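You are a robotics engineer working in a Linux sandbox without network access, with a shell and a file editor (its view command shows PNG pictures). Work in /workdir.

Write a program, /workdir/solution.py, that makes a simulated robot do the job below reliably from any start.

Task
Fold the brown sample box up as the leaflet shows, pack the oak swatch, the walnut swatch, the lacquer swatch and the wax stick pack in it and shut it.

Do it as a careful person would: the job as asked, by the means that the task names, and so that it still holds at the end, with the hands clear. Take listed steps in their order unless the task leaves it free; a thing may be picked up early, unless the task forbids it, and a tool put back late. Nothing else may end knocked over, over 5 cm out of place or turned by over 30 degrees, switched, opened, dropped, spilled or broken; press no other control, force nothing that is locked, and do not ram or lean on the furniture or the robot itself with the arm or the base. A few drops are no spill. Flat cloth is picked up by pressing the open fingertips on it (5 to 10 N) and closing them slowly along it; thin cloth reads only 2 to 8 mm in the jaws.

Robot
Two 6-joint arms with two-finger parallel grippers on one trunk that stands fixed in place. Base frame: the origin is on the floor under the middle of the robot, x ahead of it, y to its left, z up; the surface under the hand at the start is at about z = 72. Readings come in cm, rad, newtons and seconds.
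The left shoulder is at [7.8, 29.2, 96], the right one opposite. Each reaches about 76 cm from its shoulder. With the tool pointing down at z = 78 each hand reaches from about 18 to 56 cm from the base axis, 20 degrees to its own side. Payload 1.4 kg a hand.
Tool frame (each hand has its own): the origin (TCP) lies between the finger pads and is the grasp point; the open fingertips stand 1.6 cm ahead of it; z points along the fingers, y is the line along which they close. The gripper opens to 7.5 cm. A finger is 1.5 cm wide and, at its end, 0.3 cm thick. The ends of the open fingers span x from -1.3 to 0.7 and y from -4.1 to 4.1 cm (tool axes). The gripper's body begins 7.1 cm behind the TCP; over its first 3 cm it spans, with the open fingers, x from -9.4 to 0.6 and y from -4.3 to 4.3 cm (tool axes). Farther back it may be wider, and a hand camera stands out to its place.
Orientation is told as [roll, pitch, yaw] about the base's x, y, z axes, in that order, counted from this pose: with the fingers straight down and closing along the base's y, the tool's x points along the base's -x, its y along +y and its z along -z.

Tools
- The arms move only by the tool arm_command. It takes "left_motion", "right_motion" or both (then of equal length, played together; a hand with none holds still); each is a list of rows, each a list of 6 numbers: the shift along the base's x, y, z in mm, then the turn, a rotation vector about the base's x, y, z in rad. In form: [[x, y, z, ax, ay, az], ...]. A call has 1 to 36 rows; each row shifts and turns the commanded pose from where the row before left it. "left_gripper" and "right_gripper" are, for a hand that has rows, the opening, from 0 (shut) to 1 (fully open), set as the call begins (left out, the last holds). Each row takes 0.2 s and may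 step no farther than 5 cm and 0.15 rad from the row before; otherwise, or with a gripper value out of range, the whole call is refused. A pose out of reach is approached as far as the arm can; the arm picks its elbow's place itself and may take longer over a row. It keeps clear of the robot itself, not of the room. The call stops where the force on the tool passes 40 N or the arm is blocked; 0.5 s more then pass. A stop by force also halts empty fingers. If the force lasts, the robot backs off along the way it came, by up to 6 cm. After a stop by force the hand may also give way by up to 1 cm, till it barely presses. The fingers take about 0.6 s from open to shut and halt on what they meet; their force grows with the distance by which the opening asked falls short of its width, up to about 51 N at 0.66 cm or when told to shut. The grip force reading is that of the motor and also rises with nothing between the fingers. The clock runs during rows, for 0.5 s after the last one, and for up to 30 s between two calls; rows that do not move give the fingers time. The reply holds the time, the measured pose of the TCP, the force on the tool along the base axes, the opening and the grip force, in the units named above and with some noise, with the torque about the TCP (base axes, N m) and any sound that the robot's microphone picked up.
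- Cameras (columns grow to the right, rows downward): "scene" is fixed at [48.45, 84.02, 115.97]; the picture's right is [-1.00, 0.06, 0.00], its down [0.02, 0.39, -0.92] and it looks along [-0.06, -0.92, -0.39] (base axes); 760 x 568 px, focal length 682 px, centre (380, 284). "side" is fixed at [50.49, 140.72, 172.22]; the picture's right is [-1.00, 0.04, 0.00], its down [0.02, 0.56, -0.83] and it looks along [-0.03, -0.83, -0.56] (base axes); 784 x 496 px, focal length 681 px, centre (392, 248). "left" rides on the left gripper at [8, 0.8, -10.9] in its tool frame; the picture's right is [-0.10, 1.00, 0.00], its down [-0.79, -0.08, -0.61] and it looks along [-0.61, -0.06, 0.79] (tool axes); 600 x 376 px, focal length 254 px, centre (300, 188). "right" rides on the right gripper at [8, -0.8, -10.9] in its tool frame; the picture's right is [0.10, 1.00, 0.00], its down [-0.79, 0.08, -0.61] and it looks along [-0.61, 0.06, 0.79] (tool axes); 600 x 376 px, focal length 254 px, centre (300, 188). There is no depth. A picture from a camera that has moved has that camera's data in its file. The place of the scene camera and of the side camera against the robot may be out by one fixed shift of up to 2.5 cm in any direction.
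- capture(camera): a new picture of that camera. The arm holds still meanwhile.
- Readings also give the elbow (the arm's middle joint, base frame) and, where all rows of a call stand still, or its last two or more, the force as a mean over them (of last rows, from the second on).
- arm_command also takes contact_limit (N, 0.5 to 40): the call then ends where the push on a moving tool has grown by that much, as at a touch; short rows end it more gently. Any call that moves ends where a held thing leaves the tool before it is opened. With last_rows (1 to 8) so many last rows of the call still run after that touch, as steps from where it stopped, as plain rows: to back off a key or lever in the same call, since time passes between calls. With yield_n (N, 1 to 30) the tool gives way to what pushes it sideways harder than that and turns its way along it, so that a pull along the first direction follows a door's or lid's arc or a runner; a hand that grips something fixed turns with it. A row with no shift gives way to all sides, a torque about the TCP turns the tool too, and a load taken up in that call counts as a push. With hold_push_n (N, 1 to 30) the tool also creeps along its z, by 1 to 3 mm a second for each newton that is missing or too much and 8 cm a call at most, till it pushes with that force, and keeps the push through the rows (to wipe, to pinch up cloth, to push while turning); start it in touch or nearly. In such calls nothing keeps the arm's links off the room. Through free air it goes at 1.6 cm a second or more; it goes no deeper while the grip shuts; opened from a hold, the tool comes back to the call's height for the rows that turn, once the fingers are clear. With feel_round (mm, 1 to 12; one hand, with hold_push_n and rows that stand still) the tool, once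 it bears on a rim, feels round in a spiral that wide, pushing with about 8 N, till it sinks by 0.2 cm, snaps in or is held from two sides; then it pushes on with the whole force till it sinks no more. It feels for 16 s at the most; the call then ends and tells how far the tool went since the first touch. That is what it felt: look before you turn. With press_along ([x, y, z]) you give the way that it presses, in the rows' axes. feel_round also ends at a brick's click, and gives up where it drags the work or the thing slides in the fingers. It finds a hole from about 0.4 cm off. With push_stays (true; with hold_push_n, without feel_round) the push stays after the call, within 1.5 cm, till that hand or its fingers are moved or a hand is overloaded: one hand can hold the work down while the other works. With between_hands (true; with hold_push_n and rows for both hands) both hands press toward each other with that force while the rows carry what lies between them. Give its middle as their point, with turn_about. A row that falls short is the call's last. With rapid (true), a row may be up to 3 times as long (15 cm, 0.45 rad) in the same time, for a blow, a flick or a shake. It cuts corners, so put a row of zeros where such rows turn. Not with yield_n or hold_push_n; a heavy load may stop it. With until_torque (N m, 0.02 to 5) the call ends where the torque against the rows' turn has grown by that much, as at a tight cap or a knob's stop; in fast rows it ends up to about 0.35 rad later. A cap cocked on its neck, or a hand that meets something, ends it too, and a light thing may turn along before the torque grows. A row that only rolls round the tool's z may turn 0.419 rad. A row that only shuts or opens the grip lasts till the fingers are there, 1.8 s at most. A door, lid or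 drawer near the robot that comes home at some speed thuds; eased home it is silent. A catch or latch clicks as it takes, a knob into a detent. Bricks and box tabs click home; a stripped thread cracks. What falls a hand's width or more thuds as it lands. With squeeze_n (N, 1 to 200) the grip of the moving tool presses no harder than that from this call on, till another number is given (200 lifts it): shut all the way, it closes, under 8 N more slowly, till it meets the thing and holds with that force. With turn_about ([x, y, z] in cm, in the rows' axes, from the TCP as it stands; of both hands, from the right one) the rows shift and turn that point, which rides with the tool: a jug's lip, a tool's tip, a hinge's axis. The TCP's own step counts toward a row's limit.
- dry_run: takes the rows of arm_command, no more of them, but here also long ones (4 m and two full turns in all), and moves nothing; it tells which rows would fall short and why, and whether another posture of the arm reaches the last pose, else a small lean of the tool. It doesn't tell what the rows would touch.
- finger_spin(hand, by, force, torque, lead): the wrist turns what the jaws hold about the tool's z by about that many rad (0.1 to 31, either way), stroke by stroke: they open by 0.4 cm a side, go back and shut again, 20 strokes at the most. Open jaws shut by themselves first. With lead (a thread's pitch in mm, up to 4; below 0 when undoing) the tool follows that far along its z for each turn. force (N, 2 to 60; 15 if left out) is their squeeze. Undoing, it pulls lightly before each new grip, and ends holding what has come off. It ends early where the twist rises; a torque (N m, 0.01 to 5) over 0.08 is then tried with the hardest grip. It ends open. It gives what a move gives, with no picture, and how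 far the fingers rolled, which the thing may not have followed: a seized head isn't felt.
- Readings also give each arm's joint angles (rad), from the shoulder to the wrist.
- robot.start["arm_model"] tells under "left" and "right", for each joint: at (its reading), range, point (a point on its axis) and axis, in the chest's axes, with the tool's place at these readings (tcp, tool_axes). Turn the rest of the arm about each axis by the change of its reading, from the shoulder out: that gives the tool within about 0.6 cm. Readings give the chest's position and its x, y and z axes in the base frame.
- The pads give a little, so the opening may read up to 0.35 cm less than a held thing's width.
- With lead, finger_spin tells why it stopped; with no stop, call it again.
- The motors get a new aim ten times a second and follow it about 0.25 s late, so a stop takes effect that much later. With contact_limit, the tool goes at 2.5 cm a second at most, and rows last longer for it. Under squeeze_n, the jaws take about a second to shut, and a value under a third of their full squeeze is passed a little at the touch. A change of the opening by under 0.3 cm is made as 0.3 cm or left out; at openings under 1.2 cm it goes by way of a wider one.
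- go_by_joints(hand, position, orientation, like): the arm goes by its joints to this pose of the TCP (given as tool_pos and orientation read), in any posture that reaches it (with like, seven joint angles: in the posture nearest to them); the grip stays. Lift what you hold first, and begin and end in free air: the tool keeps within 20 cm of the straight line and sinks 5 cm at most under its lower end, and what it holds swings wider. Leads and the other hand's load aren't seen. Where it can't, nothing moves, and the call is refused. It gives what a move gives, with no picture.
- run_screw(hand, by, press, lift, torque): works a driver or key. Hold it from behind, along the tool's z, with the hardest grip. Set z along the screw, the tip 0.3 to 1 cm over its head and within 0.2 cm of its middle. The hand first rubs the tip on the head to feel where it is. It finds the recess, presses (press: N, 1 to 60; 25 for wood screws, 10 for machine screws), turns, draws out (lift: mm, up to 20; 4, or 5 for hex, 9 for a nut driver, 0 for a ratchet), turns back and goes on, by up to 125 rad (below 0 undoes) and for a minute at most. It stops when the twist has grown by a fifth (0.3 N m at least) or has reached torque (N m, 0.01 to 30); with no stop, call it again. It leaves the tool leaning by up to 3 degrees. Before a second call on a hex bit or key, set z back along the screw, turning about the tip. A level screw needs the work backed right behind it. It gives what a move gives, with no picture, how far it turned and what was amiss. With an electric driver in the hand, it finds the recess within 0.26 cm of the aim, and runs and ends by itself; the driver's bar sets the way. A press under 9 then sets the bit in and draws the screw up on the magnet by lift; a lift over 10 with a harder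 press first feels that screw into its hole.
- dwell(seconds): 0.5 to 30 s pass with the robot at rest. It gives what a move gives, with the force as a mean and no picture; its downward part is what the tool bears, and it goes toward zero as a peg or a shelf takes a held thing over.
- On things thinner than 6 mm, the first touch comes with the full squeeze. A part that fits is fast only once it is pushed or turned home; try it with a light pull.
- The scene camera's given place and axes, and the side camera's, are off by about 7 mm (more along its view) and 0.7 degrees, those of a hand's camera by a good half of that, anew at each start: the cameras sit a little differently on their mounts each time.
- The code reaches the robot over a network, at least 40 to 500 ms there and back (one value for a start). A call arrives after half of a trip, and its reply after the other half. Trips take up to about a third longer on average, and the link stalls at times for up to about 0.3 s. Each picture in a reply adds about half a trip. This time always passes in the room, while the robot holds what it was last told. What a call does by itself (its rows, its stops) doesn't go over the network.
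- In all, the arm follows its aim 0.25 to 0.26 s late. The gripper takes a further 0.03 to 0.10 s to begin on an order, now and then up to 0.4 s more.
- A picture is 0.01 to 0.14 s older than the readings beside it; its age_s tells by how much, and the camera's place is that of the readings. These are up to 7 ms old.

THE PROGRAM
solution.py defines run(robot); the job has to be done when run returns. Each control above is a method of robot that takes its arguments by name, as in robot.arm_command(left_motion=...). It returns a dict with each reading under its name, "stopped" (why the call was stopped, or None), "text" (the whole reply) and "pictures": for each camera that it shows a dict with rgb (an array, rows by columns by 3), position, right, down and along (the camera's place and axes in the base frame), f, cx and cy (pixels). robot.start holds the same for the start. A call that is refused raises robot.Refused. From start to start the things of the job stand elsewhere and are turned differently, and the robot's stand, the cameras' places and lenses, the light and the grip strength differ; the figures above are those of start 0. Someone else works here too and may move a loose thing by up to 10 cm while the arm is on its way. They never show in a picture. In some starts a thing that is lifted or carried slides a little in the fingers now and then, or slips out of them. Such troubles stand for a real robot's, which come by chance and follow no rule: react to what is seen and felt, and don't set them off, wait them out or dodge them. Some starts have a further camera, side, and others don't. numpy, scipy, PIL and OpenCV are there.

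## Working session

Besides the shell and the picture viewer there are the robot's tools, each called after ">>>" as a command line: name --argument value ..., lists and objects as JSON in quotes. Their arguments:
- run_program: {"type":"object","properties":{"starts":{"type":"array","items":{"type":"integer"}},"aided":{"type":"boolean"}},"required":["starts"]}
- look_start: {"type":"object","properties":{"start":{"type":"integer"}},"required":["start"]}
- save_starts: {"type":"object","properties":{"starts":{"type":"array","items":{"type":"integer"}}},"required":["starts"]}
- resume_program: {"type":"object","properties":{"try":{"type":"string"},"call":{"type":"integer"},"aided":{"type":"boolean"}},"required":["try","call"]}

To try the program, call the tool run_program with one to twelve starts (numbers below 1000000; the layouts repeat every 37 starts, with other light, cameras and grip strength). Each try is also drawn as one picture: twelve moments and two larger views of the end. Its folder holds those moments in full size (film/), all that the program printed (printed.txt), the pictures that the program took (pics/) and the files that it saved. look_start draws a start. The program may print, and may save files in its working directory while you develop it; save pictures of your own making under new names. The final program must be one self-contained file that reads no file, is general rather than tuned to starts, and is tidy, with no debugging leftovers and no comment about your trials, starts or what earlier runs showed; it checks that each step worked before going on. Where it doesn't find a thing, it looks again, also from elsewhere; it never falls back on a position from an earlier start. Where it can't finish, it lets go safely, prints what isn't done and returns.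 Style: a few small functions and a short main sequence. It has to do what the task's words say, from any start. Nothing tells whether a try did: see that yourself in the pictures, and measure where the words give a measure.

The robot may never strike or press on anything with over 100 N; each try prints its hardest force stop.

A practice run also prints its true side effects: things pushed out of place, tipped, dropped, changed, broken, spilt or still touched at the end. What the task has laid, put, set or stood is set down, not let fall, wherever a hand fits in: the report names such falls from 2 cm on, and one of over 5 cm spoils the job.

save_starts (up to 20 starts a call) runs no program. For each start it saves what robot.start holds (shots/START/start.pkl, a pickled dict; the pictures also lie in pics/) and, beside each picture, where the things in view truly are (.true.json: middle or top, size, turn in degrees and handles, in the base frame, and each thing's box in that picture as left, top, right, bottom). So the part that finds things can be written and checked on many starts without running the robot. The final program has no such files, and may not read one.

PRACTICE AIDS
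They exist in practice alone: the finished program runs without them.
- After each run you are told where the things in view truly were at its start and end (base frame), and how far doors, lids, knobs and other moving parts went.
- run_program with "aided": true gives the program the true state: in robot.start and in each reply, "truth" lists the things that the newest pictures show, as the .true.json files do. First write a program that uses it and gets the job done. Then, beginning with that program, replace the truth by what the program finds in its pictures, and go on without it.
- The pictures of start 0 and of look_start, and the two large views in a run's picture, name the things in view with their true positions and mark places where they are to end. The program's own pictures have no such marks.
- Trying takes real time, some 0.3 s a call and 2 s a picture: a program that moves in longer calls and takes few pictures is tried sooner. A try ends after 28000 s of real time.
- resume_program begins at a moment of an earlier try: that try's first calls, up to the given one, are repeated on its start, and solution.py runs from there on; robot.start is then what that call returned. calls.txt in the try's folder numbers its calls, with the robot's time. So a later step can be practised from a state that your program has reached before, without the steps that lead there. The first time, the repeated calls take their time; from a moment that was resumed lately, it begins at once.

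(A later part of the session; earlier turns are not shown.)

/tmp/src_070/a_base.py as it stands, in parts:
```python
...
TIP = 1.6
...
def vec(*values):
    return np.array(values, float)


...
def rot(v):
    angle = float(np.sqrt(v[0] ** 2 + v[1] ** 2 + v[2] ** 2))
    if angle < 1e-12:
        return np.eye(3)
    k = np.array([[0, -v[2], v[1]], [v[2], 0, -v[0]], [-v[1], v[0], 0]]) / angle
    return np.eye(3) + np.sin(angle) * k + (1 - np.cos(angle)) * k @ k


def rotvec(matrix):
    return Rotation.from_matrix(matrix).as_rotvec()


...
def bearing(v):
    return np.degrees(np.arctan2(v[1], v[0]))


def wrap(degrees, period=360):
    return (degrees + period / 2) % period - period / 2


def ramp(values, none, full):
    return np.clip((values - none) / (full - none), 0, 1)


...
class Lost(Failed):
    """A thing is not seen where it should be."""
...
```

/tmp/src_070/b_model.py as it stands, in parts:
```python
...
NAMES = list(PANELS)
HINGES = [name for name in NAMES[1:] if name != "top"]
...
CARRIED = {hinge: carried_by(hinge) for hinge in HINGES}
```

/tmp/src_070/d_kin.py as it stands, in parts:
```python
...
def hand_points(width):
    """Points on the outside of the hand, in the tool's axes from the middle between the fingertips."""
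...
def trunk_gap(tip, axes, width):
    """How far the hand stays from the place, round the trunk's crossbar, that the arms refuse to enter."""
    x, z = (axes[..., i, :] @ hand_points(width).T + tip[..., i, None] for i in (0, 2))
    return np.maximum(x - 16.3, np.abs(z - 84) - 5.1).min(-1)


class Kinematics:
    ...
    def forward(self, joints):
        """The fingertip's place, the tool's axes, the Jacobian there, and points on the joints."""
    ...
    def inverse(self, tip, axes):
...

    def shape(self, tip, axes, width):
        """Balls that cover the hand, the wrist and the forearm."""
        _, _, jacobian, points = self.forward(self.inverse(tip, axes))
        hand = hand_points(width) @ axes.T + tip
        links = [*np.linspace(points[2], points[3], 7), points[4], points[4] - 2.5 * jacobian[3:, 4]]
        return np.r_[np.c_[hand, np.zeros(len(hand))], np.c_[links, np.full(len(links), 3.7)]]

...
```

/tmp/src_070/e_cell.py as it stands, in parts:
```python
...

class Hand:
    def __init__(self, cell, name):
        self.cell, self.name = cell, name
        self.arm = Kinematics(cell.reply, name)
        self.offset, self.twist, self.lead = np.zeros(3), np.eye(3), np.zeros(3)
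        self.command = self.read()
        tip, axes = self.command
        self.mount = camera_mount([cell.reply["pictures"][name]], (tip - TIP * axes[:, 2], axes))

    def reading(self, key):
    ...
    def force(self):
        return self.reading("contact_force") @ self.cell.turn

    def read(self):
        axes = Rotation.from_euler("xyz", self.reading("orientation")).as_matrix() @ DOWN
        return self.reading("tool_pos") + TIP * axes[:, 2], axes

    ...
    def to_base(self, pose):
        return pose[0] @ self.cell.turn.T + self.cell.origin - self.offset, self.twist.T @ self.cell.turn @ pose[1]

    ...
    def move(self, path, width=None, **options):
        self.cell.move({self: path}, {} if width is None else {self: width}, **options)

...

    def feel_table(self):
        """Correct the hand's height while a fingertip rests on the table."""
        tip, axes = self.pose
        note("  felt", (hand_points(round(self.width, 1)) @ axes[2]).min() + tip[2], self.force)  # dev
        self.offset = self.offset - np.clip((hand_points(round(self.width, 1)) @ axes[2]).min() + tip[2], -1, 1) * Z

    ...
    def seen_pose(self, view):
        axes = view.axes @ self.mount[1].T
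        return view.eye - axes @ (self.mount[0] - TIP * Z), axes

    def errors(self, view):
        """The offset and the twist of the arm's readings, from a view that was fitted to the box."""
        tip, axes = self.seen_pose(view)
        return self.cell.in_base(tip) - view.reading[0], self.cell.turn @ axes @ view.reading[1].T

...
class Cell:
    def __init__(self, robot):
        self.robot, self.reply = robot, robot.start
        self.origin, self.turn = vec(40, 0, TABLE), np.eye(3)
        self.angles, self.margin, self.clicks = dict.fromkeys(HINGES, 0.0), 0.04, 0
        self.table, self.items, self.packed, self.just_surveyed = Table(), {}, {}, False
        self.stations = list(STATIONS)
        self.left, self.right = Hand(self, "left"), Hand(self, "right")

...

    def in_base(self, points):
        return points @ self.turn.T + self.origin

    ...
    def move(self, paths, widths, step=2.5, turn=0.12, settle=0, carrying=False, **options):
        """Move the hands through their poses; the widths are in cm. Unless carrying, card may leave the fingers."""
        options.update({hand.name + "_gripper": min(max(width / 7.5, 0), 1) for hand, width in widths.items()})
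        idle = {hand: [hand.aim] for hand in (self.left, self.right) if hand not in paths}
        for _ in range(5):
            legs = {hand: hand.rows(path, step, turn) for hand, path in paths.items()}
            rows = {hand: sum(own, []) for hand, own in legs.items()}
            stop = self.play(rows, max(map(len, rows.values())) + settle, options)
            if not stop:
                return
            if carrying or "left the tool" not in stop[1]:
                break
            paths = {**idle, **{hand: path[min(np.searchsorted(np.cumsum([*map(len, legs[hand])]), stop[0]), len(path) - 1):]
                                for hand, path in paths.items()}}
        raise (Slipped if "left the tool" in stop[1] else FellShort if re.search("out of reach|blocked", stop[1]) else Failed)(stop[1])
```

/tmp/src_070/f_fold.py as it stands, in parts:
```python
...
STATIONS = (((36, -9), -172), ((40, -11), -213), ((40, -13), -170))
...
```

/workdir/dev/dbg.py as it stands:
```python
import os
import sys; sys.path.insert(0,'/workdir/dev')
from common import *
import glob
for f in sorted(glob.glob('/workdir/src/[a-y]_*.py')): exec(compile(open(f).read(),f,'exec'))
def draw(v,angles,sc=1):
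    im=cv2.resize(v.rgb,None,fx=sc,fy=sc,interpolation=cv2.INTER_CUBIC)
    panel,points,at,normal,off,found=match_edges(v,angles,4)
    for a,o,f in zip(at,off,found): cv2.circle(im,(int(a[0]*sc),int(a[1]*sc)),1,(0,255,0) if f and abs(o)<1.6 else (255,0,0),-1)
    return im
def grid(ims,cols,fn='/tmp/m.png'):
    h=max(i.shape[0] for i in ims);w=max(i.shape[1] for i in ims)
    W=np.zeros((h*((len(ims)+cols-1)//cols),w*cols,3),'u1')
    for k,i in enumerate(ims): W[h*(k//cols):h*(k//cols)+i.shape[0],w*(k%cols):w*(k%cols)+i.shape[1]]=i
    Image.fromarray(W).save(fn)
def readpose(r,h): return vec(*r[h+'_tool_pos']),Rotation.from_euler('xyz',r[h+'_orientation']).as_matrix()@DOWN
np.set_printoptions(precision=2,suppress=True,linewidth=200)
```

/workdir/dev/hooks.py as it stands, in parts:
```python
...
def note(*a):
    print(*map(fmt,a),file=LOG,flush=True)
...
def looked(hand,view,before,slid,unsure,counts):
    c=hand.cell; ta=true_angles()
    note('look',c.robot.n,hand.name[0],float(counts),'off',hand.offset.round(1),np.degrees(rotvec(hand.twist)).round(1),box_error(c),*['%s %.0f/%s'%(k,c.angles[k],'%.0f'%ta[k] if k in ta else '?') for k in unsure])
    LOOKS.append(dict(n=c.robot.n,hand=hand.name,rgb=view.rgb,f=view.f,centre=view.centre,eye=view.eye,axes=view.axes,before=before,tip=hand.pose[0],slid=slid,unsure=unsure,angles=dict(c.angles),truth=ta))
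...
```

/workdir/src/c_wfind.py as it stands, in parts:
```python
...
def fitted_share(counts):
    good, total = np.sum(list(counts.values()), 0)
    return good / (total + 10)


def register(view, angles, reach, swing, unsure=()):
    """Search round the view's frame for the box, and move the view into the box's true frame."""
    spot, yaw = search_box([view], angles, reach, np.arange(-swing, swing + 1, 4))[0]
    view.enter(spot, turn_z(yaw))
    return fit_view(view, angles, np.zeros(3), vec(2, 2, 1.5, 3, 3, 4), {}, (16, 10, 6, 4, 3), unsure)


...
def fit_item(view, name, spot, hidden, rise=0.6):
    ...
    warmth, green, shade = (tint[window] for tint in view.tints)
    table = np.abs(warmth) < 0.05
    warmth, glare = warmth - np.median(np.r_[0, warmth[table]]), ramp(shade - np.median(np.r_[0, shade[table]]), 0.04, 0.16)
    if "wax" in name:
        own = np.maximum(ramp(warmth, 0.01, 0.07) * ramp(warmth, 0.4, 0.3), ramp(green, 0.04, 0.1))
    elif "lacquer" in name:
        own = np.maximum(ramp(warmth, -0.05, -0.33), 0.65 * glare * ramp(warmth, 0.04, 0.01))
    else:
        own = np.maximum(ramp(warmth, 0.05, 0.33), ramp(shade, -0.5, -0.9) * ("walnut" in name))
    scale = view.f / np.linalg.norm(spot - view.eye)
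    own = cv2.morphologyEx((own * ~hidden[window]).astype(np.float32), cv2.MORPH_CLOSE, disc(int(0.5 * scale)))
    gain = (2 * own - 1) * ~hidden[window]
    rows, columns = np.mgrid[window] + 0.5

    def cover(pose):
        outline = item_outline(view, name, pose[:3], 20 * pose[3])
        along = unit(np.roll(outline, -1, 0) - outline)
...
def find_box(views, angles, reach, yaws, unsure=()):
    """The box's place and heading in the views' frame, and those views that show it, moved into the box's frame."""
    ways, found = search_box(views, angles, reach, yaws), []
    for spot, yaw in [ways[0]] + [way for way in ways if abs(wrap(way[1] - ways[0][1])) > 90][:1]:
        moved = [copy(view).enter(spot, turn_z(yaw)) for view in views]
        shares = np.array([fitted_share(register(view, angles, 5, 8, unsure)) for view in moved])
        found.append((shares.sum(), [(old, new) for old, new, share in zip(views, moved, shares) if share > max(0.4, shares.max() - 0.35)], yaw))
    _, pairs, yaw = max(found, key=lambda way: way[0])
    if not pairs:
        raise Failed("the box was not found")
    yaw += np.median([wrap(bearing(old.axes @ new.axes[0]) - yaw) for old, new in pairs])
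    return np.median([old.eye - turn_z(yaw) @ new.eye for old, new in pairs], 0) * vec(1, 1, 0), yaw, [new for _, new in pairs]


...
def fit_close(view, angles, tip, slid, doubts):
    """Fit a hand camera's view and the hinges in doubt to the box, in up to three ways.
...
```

```bash
cd /workdir; cat dev/fake.py; grep -n "close front" -A75 runs/070_start29/log.txt | cut -c1-170 | head -110
```

```text
# offline dry test: a robot that goes exactly where it is told; looks do nothing.  fake.py xN.py start [x y yaw]
import sys,os,time
exec(open('/workdir/dev/dbg.py').read())
os.makedirs('/tmp/fake/'+sys.argv[2],exist_ok=True); os.chdir('/tmp/fake/'+sys.argv[2])
exec(open('/workdir/dev/hooks.py').read()); exec(open('/workdir/'+sys.argv[1]).read()); BLOB=None
if os.environ.get('CP'):
    import base64,zlib; BLOB=base64.b64encode(zlib.compress(open('/workdir/'+os.environ['CP'],'rb').read()))
S,T=load(int(sys.argv[2])); S['truth']=list(T.values())
if len(sys.argv)>3:
    b=T['brown sample box']; b['centre'][:2]=map(float,sys.argv[3:5]); b['yaw']=float(sys.argv[5])
class Fake:
    Refused=Exception; held=4.5
    def __init__(s): s.start=S; s.r={k:v for k,v in (pickle.load(open('/workdir/'+os.environ['CP'],'rb'))['reply'] if os.environ.get('CP') else S).items() if k not in('pictures','truth')}; s.r['text']=''; s.r['stopped']=None; s.cell=None
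    def arm_command(s,**kw):
        r=dict(s.r)
        for h in HANDS:
            if h+'_motion' in kw:
                p,A=readpose(r,h)
                for row in kw[h+'_motion']:
                    assert np.linalg.norm(row[:3])<=50 and np.linalg.norm(row[3:])<=.15,row
                    p=p+np.array(row[:3])/10; A=rot(row[3:])@A
                r[h+'_tool_pos']=p; r[h+'_orientation']=Rotation.from_matrix(A@DOWN).as_euler('xyz')
                K=Kinematics(S,h)
                if K.spare(p+TIP*A[:,2],A,2)<-.1: note('UNREACH',h,p)
                if h+'_gripper' in kw: r[h+'_gripper_width']=max(7.5*kw[h+'_gripper'],s.held if kw.get('squeeze_n')==11 else 1.5 if kw.get('squeeze_n')==14 else 4.5 if kw.get('squeeze_n',200)==21 else 0.2)
        s.r=r; return r
    def dwell(s,**kw): return dict(s.r,text='click' if kw['seconds']==4 else '')
    def capture(s,**kw): return s.r
Hand.look=lambda self,slid=0,**u: None
Hand.view=lambda self: None
def overview(cell,rounds): return []
def locate_box(cell,views,*a):
    if not os.environ.get('CP') and not cell.items: truebox(cell)
    return []
def locate_items(cell,views):
    if not cell.items and not cell.packed:
        for n in ITEMS: cell.items[n]=vec(*TRUTH[n]['centre'][:2],72),TRUTH[n]['yaw']
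def measure(self,*a):
    st=int(sys.argv[2]); self.free,self.clear=pickle.load(open('/workdir/dev/tables.pkl','rb'))[st]; self.fixed=np.clip(6*(1.5-self.clear),0,28)
Table.measure=measure
def sight_item(hand,name,reach): return hand.cell.item(name)
def pick_up(hand,name,grip,f=pick_up):
    Fake.held=held_width(name,grip); return f(hand,name,grip)
where=lambda *a: None
_n=note
note=lambda *a: None if isinstance(a[0],str) and a[0] in('  trim','TXT','  felt','  miss') else _n(*a)
t=time.time(); run(Fake()); print(open('log.txt').read()); print('%.1fs'%(time.time()-t))
313:--- close front 2 35 1 [0.0,4.0,0.3] 24 65 -85 -6 12 180 65
314-look 535 r 0.6 off [0.3,-1.1,0.2] [-0.0,1.8,0.5] boxerr [0.5,-0.4] -3.8
315-  holding 536 r tip [-0.2,4.2,0.1] w 0.0 g 37 F [-2,1,23]  boxerr [0.5,-0.4] -3.8
316-look 538 l 0.77 off [-0.2,0.9,-1.5] [4.2,-0.2,1.9] boxerr [0.4,-0.4] -3.8 inner 71/69 front 30/32
317-  route 539 l tip [2.1,-11.7,4.2] w 7.2 g 0 F [1,0,0] front=32 boxerr [0.4,-0.4] -3.8
318-  route 540 l tip [2.4,-11.6,2.7] w 7.18 g 0 F [5,-3,6] front=32 boxerr [0.4,-0.4] -3.8
319-  felt 0.02 [4.61,-2.95,6.5]
320-  trim 543 [-0.23,0.27,0.36] [0.12,-0.06,0.03] [0.1,-0.0,-0.2]
321-  route 544 l tip [1.7,-8.9,3.5] w 7.2 g 0 F [-2,-1,-2] inner=69 front=32 boxerr [0.4,-0.4] -3.8
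322-  route 545 l tip [1.6,-7.2,4.6] w 7.2 g 0 F [-1,-1,-1] inner=69 front=44 boxerr [0.4,-0.4] -3.8
323-  route 546 l tip [1.5,-5.8,5.0] w 7.22 g 0 F [0,-2,-1] inner=69 front=59 boxerr [0.4,-0.4] -3.8
324-  route 547 l tip [1.6,-5.2,5.6] w 7.24 g 2 F [-1,-4,1] inner=69 front=72 boxerr [0.4,-0.4] -3.8
325-  route 548 l tip [1.8,-4.6,6.1] w 7.24 g 2 F [-1,-5,-1] inner=69 front=90 boxerr [0.5,-0.3] -3.8
326-  route 549 l tip [1.8,-4.9,6.3] w 7.24 g 2 F [1,-7,2] inner=69 front=90 boxerr [0.5,-0.3] -3.8
327-  route 550 l tip [1.9,-5.7,5.2] w 4.56 g 2 F [1,-6,3] top=3 inner=80 front=90 boxerr [0.5,-0.2] -3.8
328-  route 551 l tip [2.5,-5.5,3.3] w 3.88 g 2 F [-4,-1,2] top=8 inner=122 front=90 boxerr [0.5,-0.2] -3.8
329-  route 552 l tip [4.4,-5.5,0.9] w 3.52 g 1 F [-2,1,3] top=10 inner=143 front=89 boxerr [0.5,-0.2] -3.8
330-  route 553 l tip [4.8,-5.8,0.3] w 3.04 g 1 F [0,1,2] top=12 inner=150 front=90 boxerr [0.5,-0.2] -3.8
331-  route 554 l tip [4.8,-5.9,0.3] w 2.44 g 20 F [-1,0,1] top=19 inner=156 front=91 boxerr [0.6,-0.3] -3.8
332-  route 556 l tip [4.5,-6.1,0.5] w 2.44 g 10 F [0,3,-3] top=19 inner=156 front=91 boxerr [0.6,-0.3] -3.8
333-  soft 557 l tip [4.5,-6.2,0.5] w 2.44 g 11 F [0,3,-3] top=19 inner=156 front=91 boxerr [0.6,-0.3] -3.8
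334-  down 558 l tip [5.0,-5.9,-0.0] w 2.44 g 11 F [2,2,14] top=20 inner=156 front=91 boxerr [0.6,-0.3] -3.8
335-look 561 r 0.68 off [0.3,-0.8,0.2] [0.3,1.6,0.3] boxerr [0.7,-0.5] -4.0 inner 175/156
336-  trim 563 [-0.06,0.13,-0.11] [-0.07,0.05,0.06] [0.1,0.1,0.5]
337-  route 564 r tip [-6.2,-7.1,5.5] w 0.0 g 37 F [-1,-1,10] top=20 inner=156 front=91 boxerr [0.7,-0.5] -4.0
338-  route 565 r tip [-6.3,-7.0,5.2] w 0.0 g 37 F [1,-1,28] top=20 inner=156 front=91 boxerr [0.7,-0.5] -4.0
339-  route 566 l tip [4.6,-6.4,0.5] w 2.44 g 10 F [3,1,-4] top=20 inner=156 front=91 boxerr [0.7,-0.5] -4.0
340-  soft 567 l tip [4.6,-6.5,0.5] w 2.44 g 10 F [3,1,-3] top=20 inner=156 front=91 boxerr [0.7,-0.5] -4.0
341-  down 568 l tip [5.1,-6.2,0.0] w 2.36 g 12 F [3,2,13] top=22 inner=157 front=91 boxerr [0.8,-0.6] -4.0
342-  route 570 l tip [3.8,-6.7,1.2] w 2.26 g 5 F [1,2,-2] top=24 inner=159 front=91 boxerr [0.9,-0.7] -5.0
343-  soft 571 l tip [3.7,-7.1,1.1] w 1.32 g 6 F [3,1,0] top=47 inner=172 front=91 boxerr [0.9,-0.7] -5.0
344-  down 572 l tip [4.1,-7.0,0.6] w 0.9 g 12 F [1,2,12] top=69 inner=180 front=90 boxerr [0.9,-0.7] -5.0
345-  route 574 l tip [2.3,-7.4,2.6] w 2.32 g 0 F [0,0,-1] top=72 inner=179 front=90 boxerr [0.9,-0.7] -5.0
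346-  soft 575 l tip [2.2,-7.2,2.8] w 0.92 g 9 F [-1,1,0] top=78 inner=180 front=90 boxerr [0.9,-0.7] -5.0
347-TXT 576 heard: click, click
348-  down 576 l tip [2.7,-6.9,2.0] w 0.94 g 10 F [1,1,15] top=83 inner=180 front=90 boxerr [0.9,-0.7] -5.0
349-  route 578 l tip [2.8,-7.4,1.9] w 4.04 g 0 F [-2,1,-2] top=86 inner=180 front=91 boxerr [0.9,-0.7] -5.0
350-look 582 l 0.76 off [-0.2,0.9,-1.4] [6.3,-0.9,2.0] boxerr [0.6,-0.8] -5.0
351---- arrange plan_pinch (34, -17) -190
352---- steer sideR right 11 -3 0 1 to (34, -17) -190 room 8.15
353-look 585 r 0.75 off [0.0,-1.3,0.0] [-0.8,0.8,0.5] boxerr [0.4,0.2] -4.6 sideR 91/92
354-  trim 587 [0.12,-0.16,0.27] [0.06,0.08,0.06] [-0.1,-0.4,0.5]
355-  around 588 r tip [8.5,-3.3,3.3] w 3.0 g 0 F [0,0,0] sideR=92 boxerr [0.4,0.2] -4.6
356-  gripped 589 r tip [8.6,-3.3,3.3] w 0.22 g 50 F [-1,0,1] sideR=92 boxerr [0.7,0.4] -4.6
357-  trim 590 [0.12,-0.16,0.27] [-0.33,0.09,0.13] [-0.2,0.1,1.0]
358-  steered 591 r tip [8.6,-3.3,3.3] w 0.22 g 51 F [0,2,1] sideR=92 boxerr [0.3,-0.1] -1.6
359-look 594 r 0.79 off [0.0,-1.2,-0.2] [-1.2,-0.0,0.3] boxerr [0.6,0.2] -4.8
360---- pinch wingL right 1.5 1
361-look 596 r 0.61 off [0.7,-0.6,-0.0] [0.2,0.8,0.5] boxerr [-0.4,-1.2] -4.4 wingL -0/0
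362-  trim 598 [0.12,0.32,0.07] [0.0,0.01,0.1] [0.2,-0.1,0.6]
363-  shut 600 r tip [-9.1,20.8,-0.2] w 6.2 g 18 F [1,0,29]  boxerr [-0.6,-1.1] -3.4
364-  rolled 601 r tip [-6.7,20.6,1.1] w 2.12 g 0 F [1,-1,19] wingL=22 boxerr [-0.6,-1.2] -4.4
365-look 604 r 0.75 off [0.6,-0.6,-0.1] [0.4,1.0,0.5] boxerr [-0.6,-1.1] -4.1 wingL 22/22
366---- arrange plan_roll (34, -17) -200
367---- steer sideR right 11 3 0 1 to (34, -17) -200 room 8.64
368-look 606 r 0.75 off [0.1,-1.3,0.0] [-1.1,0.8,0.6] boxerr [0.1,0.3] -4.1 sideR 92/92
369-  trim 608 [0.03,-0.17,0.21] [0.03,0.0,0.09] [-0.4,-0.3,0.4]
370-  around 609 r tip [8.3,2.8,3.2] w 3.0 g 0 F [0,0,0] sideR=92 boxerr [0.1,0.3] -4.1
371-  gripped 610 r tip [8.4,2.8,3.2] w 0.22 g 50 F [0,0,1] sideR=92 boxerr [-0.1,0.4] -5.1
372-  trim 611 [0.03,-0.17,0.21] [-0.17,0.21,0.15] [0.0,-0.2,0.2]
373-  steered 612 r tip [8.3,2.8,3.1] w 0.22 g 51 F [-1,-1,3] sideR=92 boxerr [-0.1,1.0] -8.7
374-look 615 r 0.75 off [0.1,-1.2,-0.2] [-0.8,0.4,0.9] boxerr [0.1,0.2] -3.9
375---- roll wingL 134.15 right -0.5 0 1
376-look 617 r 0.68 off [0.7,-0.8,0.7] [-1.4,0.7,0.7] boxerr [-0.6,-1.1] -4.2 wingL 20/22
377-  trim 619 [0.01,0.23,0.0] [0.06,0.02,0.02] [-0.4,-0.1,0.5]
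378-  around 620 r tip [-11.3,18.8,1.3] w 3.02 g 0 F [-4,-1,5] wingL=22 boxerr [-0.6,-1.1] -4.2
379-  gripped 621 r tip [-9.4,19.2,2.4] w 0.22 g 51 F [-1,-1,8] wingL=45 boxerr [-0.1,-1.0] -5.2
380-STOP 622 stopped in row 19 (right hand): the force on the tool passed its limit at 50 N (the readings are from after the stop); the commanded pose is now the measured
381-look 625 r 0.58 off [0.7,-0.8,-0.2] [1.3,-0.2,0.8] boxerr [-0.2,-0.7] -4.9 wingL 50/49
382---- roll wingL 111.16 right -0.5 0 -1
383-look 627 r 0.81 off [0.9,-0.9,-0.0] [-0.0,0.6,0.8] boxerr [-0.7,-0.8] -4.7 wingL 50/49
384-  trim 630 [0.17,0.07,0.66] [0.1,-0.0,0.08] [-0.6,-0.3,-1.0]
385-  around 631 r tip [-9.7,19.0,2.2] w 3.0 g 0 F [-1,0,0] wingL=49 boxerr [-0.7,-0.8] -4.7
386-  gripped 632 r tip [-9.7,19.0,2.3] w 0.2 g 50 F [0,0,0] wingL=50 boxerr [-0.9,-0.9] -4.7 tilt 1
387-  rolled 633 r tip [-7.4,19.0,2.9] w 0.2 g 51 F [1,-1,7] wingL=111 boxerr [-0.6,-0.6] -4.7 tilt 1
388-  held 634 r tip [-7.3,19.0,2.8] w 0.2 g 51 F [-1,-1,3] wingL=111 boxerr [-0.6,-0.6] -4.7
```

```bash
cd /workdir; cat > /tmp/ed1.py <<'E'
import re
def sub(f,a,b,n=1):
    p='/workdir/src/'+f; s=open(p).read(); assert s.count(a)>=1,(f,a); assert n!=1 or s.count(a)==1,(f,a,s.count(a)); open(p,'w').write(s.replace(a,b))
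def func(f,name,new,indent=''):
    """replace a function or method (up to the next def/class/blank-separated top item)"""
    p='/workdir/src/'+f; s=open(p).read()
    m=re.search(r'^%sdef %s\(.*?(?=\n\n+%s(?=\S)|\n\n+(?=\S)|\n*\Z)'%(indent,name,indent),s,re.S|re.M); assert m,(f,name)
    open(p,'w').write(s[:m.start()]+new.strip('\n')+s[m.end():])
E
cp /tmp/ed1.py dev/ed.py
cat > /tmp/e.py <<'E'
exec(open('/workdir/dev/ed.py').read())
# kinematics
sub('d_kin.py','''    def shape(self, tip, axes, width):''','''    def nearest(self, tip, axes, width):
        """A pose like this one, but turned into the joints' ranges and kept off the trunk."""
        for _ in range(12):
            joints = self.inverse(tip, axes)
            allowed = np.clip(joints, *self.limits.T)
            if np.abs(allowed - joints).max() < 0.005:
                break
            axes = self.forward(allowed)[1]
        return tip + np.clip(-trunk_gap(tip, axes, width), 0, 2) * X, axes

    def shape(self, tip, axes, width):''')
sub('e_cell.py','''class Hand:
''','''def between(start, goal, step, turn):
    """Evenly spaced poses that lead from one pose to another."""
    shift, spin = goal[0] - start[0], rotvec(goal[1] @ start[1].T)
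    count = int(max(1, np.ceil(np.linalg.norm(shift) / step), np.ceil(np.linalg.norm(spin) / turn)))
    return [(start[0] + share * shift, rot(share * spin) @ start[1]) for share in np.arange(1, count + 1) / count]


class Hand:
''')
func('e_cell.py','rows','''
    def rows(self, path, width, step, turn):
        """For each pose, the rows that lead to it."""
        legs, wanted, (tip, axes) = [], self.command, self.command
        for pose in path:
            legs.append([])
            for wanted in between(wanted, self.to_base((pose[0] + self.lead, pose[1])), step, turn):
                for new_tip, new_axes in between((tip, axes), self.arm.nearest(*wanted, width), 4.7, 0.149):
                    legs[-1].append(np.r_[10 * (new_tip - tip - TIP * (new_axes - axes)[:, 2]), rotvec(new_axes @ axes.T)])
                    tip, axes = new_tip, new_axes
        return legs
''','    ')
sub('e_cell.py','''            legs = {hand: hand.rows(path, step, turn) for hand, path in paths.items()}''',
'''            legs = {hand: hand.rows(path, round(max(hand.width, widths.get(hand, 0)), 1), step, turn) for hand, path in paths.items()}''')
func('e_cell.py','feel_table','''
    def lowest(self, pose):
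        return pose[0][2] + (hand_points(round(self.width, 1)) @ pose[1][2]).min()

    def touch(self, pose, height=0.0):
        """Lower the fingertips lightly onto the table, or onto something this high, and correct the hand's height by it."""
        for depth in (0.1, 0.55, 1.0, 1.45):
            before = self.lowest(self.pose)
            self.move([(pose[0] + (height - depth - self.lowest(pose)) * Z, pose[1])], step=0.7, settle=1)
            if self.force[2] > 16 or depth > 0.1 and before - self.lowest(self.pose) < 0.17:
                break
        note("  felt", self.cell.robot.n, depth, self.lowest(self.pose) - height, self.force)  # dev
        self.offset = self.offset - np.clip(self.lowest(self.pose) - height + 0.08, -1.2, 1.2) * Z

    def ease(self, most=15):
        """Raise the poses to come if the hand presses down harder than this."""
        self.offset = self.offset - max(self.force[2] - most, 0) / 25 * Z
''','    ')
func('e_cell.py','look','''
    def look(self, slid=0.0, **doubts):
        """Measure where the hand is against the box, which may have slid this far (cm), and how its hinges stand."""
        cell, view, (tip, axes) = self.cell, self.view(), self.pose
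        cell.doubt(**doubts)
        doubts = {**{name: 3 for name in HINGES if abs(cell.angles[name]) > 8 and name not in cell.locked}, **cell.doubts}
        before, named = (dict(cell.angles), view.eye, view.axes), dict(cell.doubts)  # dev
        view, angles, counts = fit_close(view, cell.angles, tip, slid, doubts)
        if fitted_share(counts) < (0.3 if cell.just_surveyed else 0.55):
            looked(self, view, before, slid, named, fitted_share(counts))  # dev
            raise Lost("the box is not where it should be")
        cell.angles, cell.just_surveyed = angles, False
        cell.doubts = {name: doubt for name, doubt in cell.doubts.items() if not borne_out(counts, name)}
        (seen, seen_axes), blame = self.seen_pose(view), slid ** 2 / (slid ** 2 + 0.3 ** 2)
        anchor = cell.in_base(tip)
        cell.turn = cell.turn @ rot(-rotvec(seen_axes @ axes.T)[2] * Z)
        cell.origin = anchor - cell.turn @ (tip + blame * (seen - tip) * vec(1, 1, 0))
        self.offset, self.twist = self.errors(view)
        drift = 0.1 * (cell.left.offset + cell.right.offset) * vec(1, 1, 0)
        cell.origin, cell.left.offset, cell.right.offset = cell.origin - drift, cell.left.offset - drift, cell.right.offset - drift
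        looked(self, view, before, slid, named, fitted_share(counts))  # dev
''','    ')
sub('e_cell.py','''        self.stations = list(STATIONS)''','''        self.stations, self.doubts, self.locked = list(STATIONS), {}, {}''')
sub('e_cell.py','''    def in_base(self, points):''','''    def doubt(self, **doubts):
        """Note by how many degrees these hinges may be off, until a picture shows them."""
        self.doubts.update({name: max(doubt, self.doubts.get(name, 0)) for name, doubt in doubts.items() if name not in self.locked})

    def in_base(self, points):''')
sub('c_wfind.py','''def register(''','''def borne_out(counts, hinge):
    """Whether a fit found the edges of the panels that turn with a hinge."""
    good, total = CARRIED[hinge] @ np.array([counts[name] for name in NAMES])
    return good >= max(8, 0.6 * total)


def register(''')
sub('c_wfind.py','''    yaw += np.median([wrap(bearing(old.axes @ new.axes[0]) - yaw) for old, new in pairs])''',
'''    steadiest = [pair for pair in pairs if not pair[0].hand] or pairs
    yaw += np.median([wrap(bearing(old.axes @ new.axes[0]) - yaw) for old, new in steadiest])''')
sub('c_wfind.py','''ramp(shade, -0.5, -0.9) * ("walnut" in name))''','''ramp(shade, -0.5, -0.9) * (warmth > 0.03) * ("walnut" in name))''')
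E
python3 /tmp/e.py; cat dev/dbg.py | head -30; cat dev/go
```

```text
import os
import sys; sys.path.insert(0,'/workdir/dev')
from common import *
import glob
for f in sorted(glob.glob('/workdir/src/[a-y]_*.py')): exec(compile(open(f).read(),f,'exec'))
def draw(v,angles,sc=1):
    im=cv2.resize(v.rgb,None,fx=sc,fy=sc,interpolation=cv2.INTER_CUBIC)
    panel,points,at,normal,off,found=match_edges(v,angles,4)
    for a,o,f in zip(at,off,found): cv2.circle(im,(int(a[0]*sc),int(a[1]*sc)),1,(0,255,0) if f and abs(o)<1.6 else (255,0,0),-1)
    return im
def grid(ims,cols,fn='/tmp/m.png'):
    h=max(i.shape[0] for i in ims);w=max(i.shape[1] for i in ims)
    W=np.zeros((h*((len(ims)+cols-1)//cols),w*cols,3),'u1')
    for k,i in enumerate(ims): W[h*(k//cols):h*(k//cols)+i.shape[0],w*(k%cols):w*(k%cols)+i.shape[1]]=i
    Image.fromarray(W).save(fn)
def readpose(r,h): return vec(*r[h+'_tool_pos']),Rotation.from_euler('xyz',r[h+'_orientation']).as_matrix()@DOWN
np.set_printoptions(precision=2,suppress=True,linewidth=200)
#!/bin/bash
# go xN.py start [cp.pkl] : dry test and build
cd /workdir; CP=$3 python3 dev/fake.py dev/$1 $2 | cut -c1-200 | tail -${T:-30}; dev/mk2 dev/$1 $3
```

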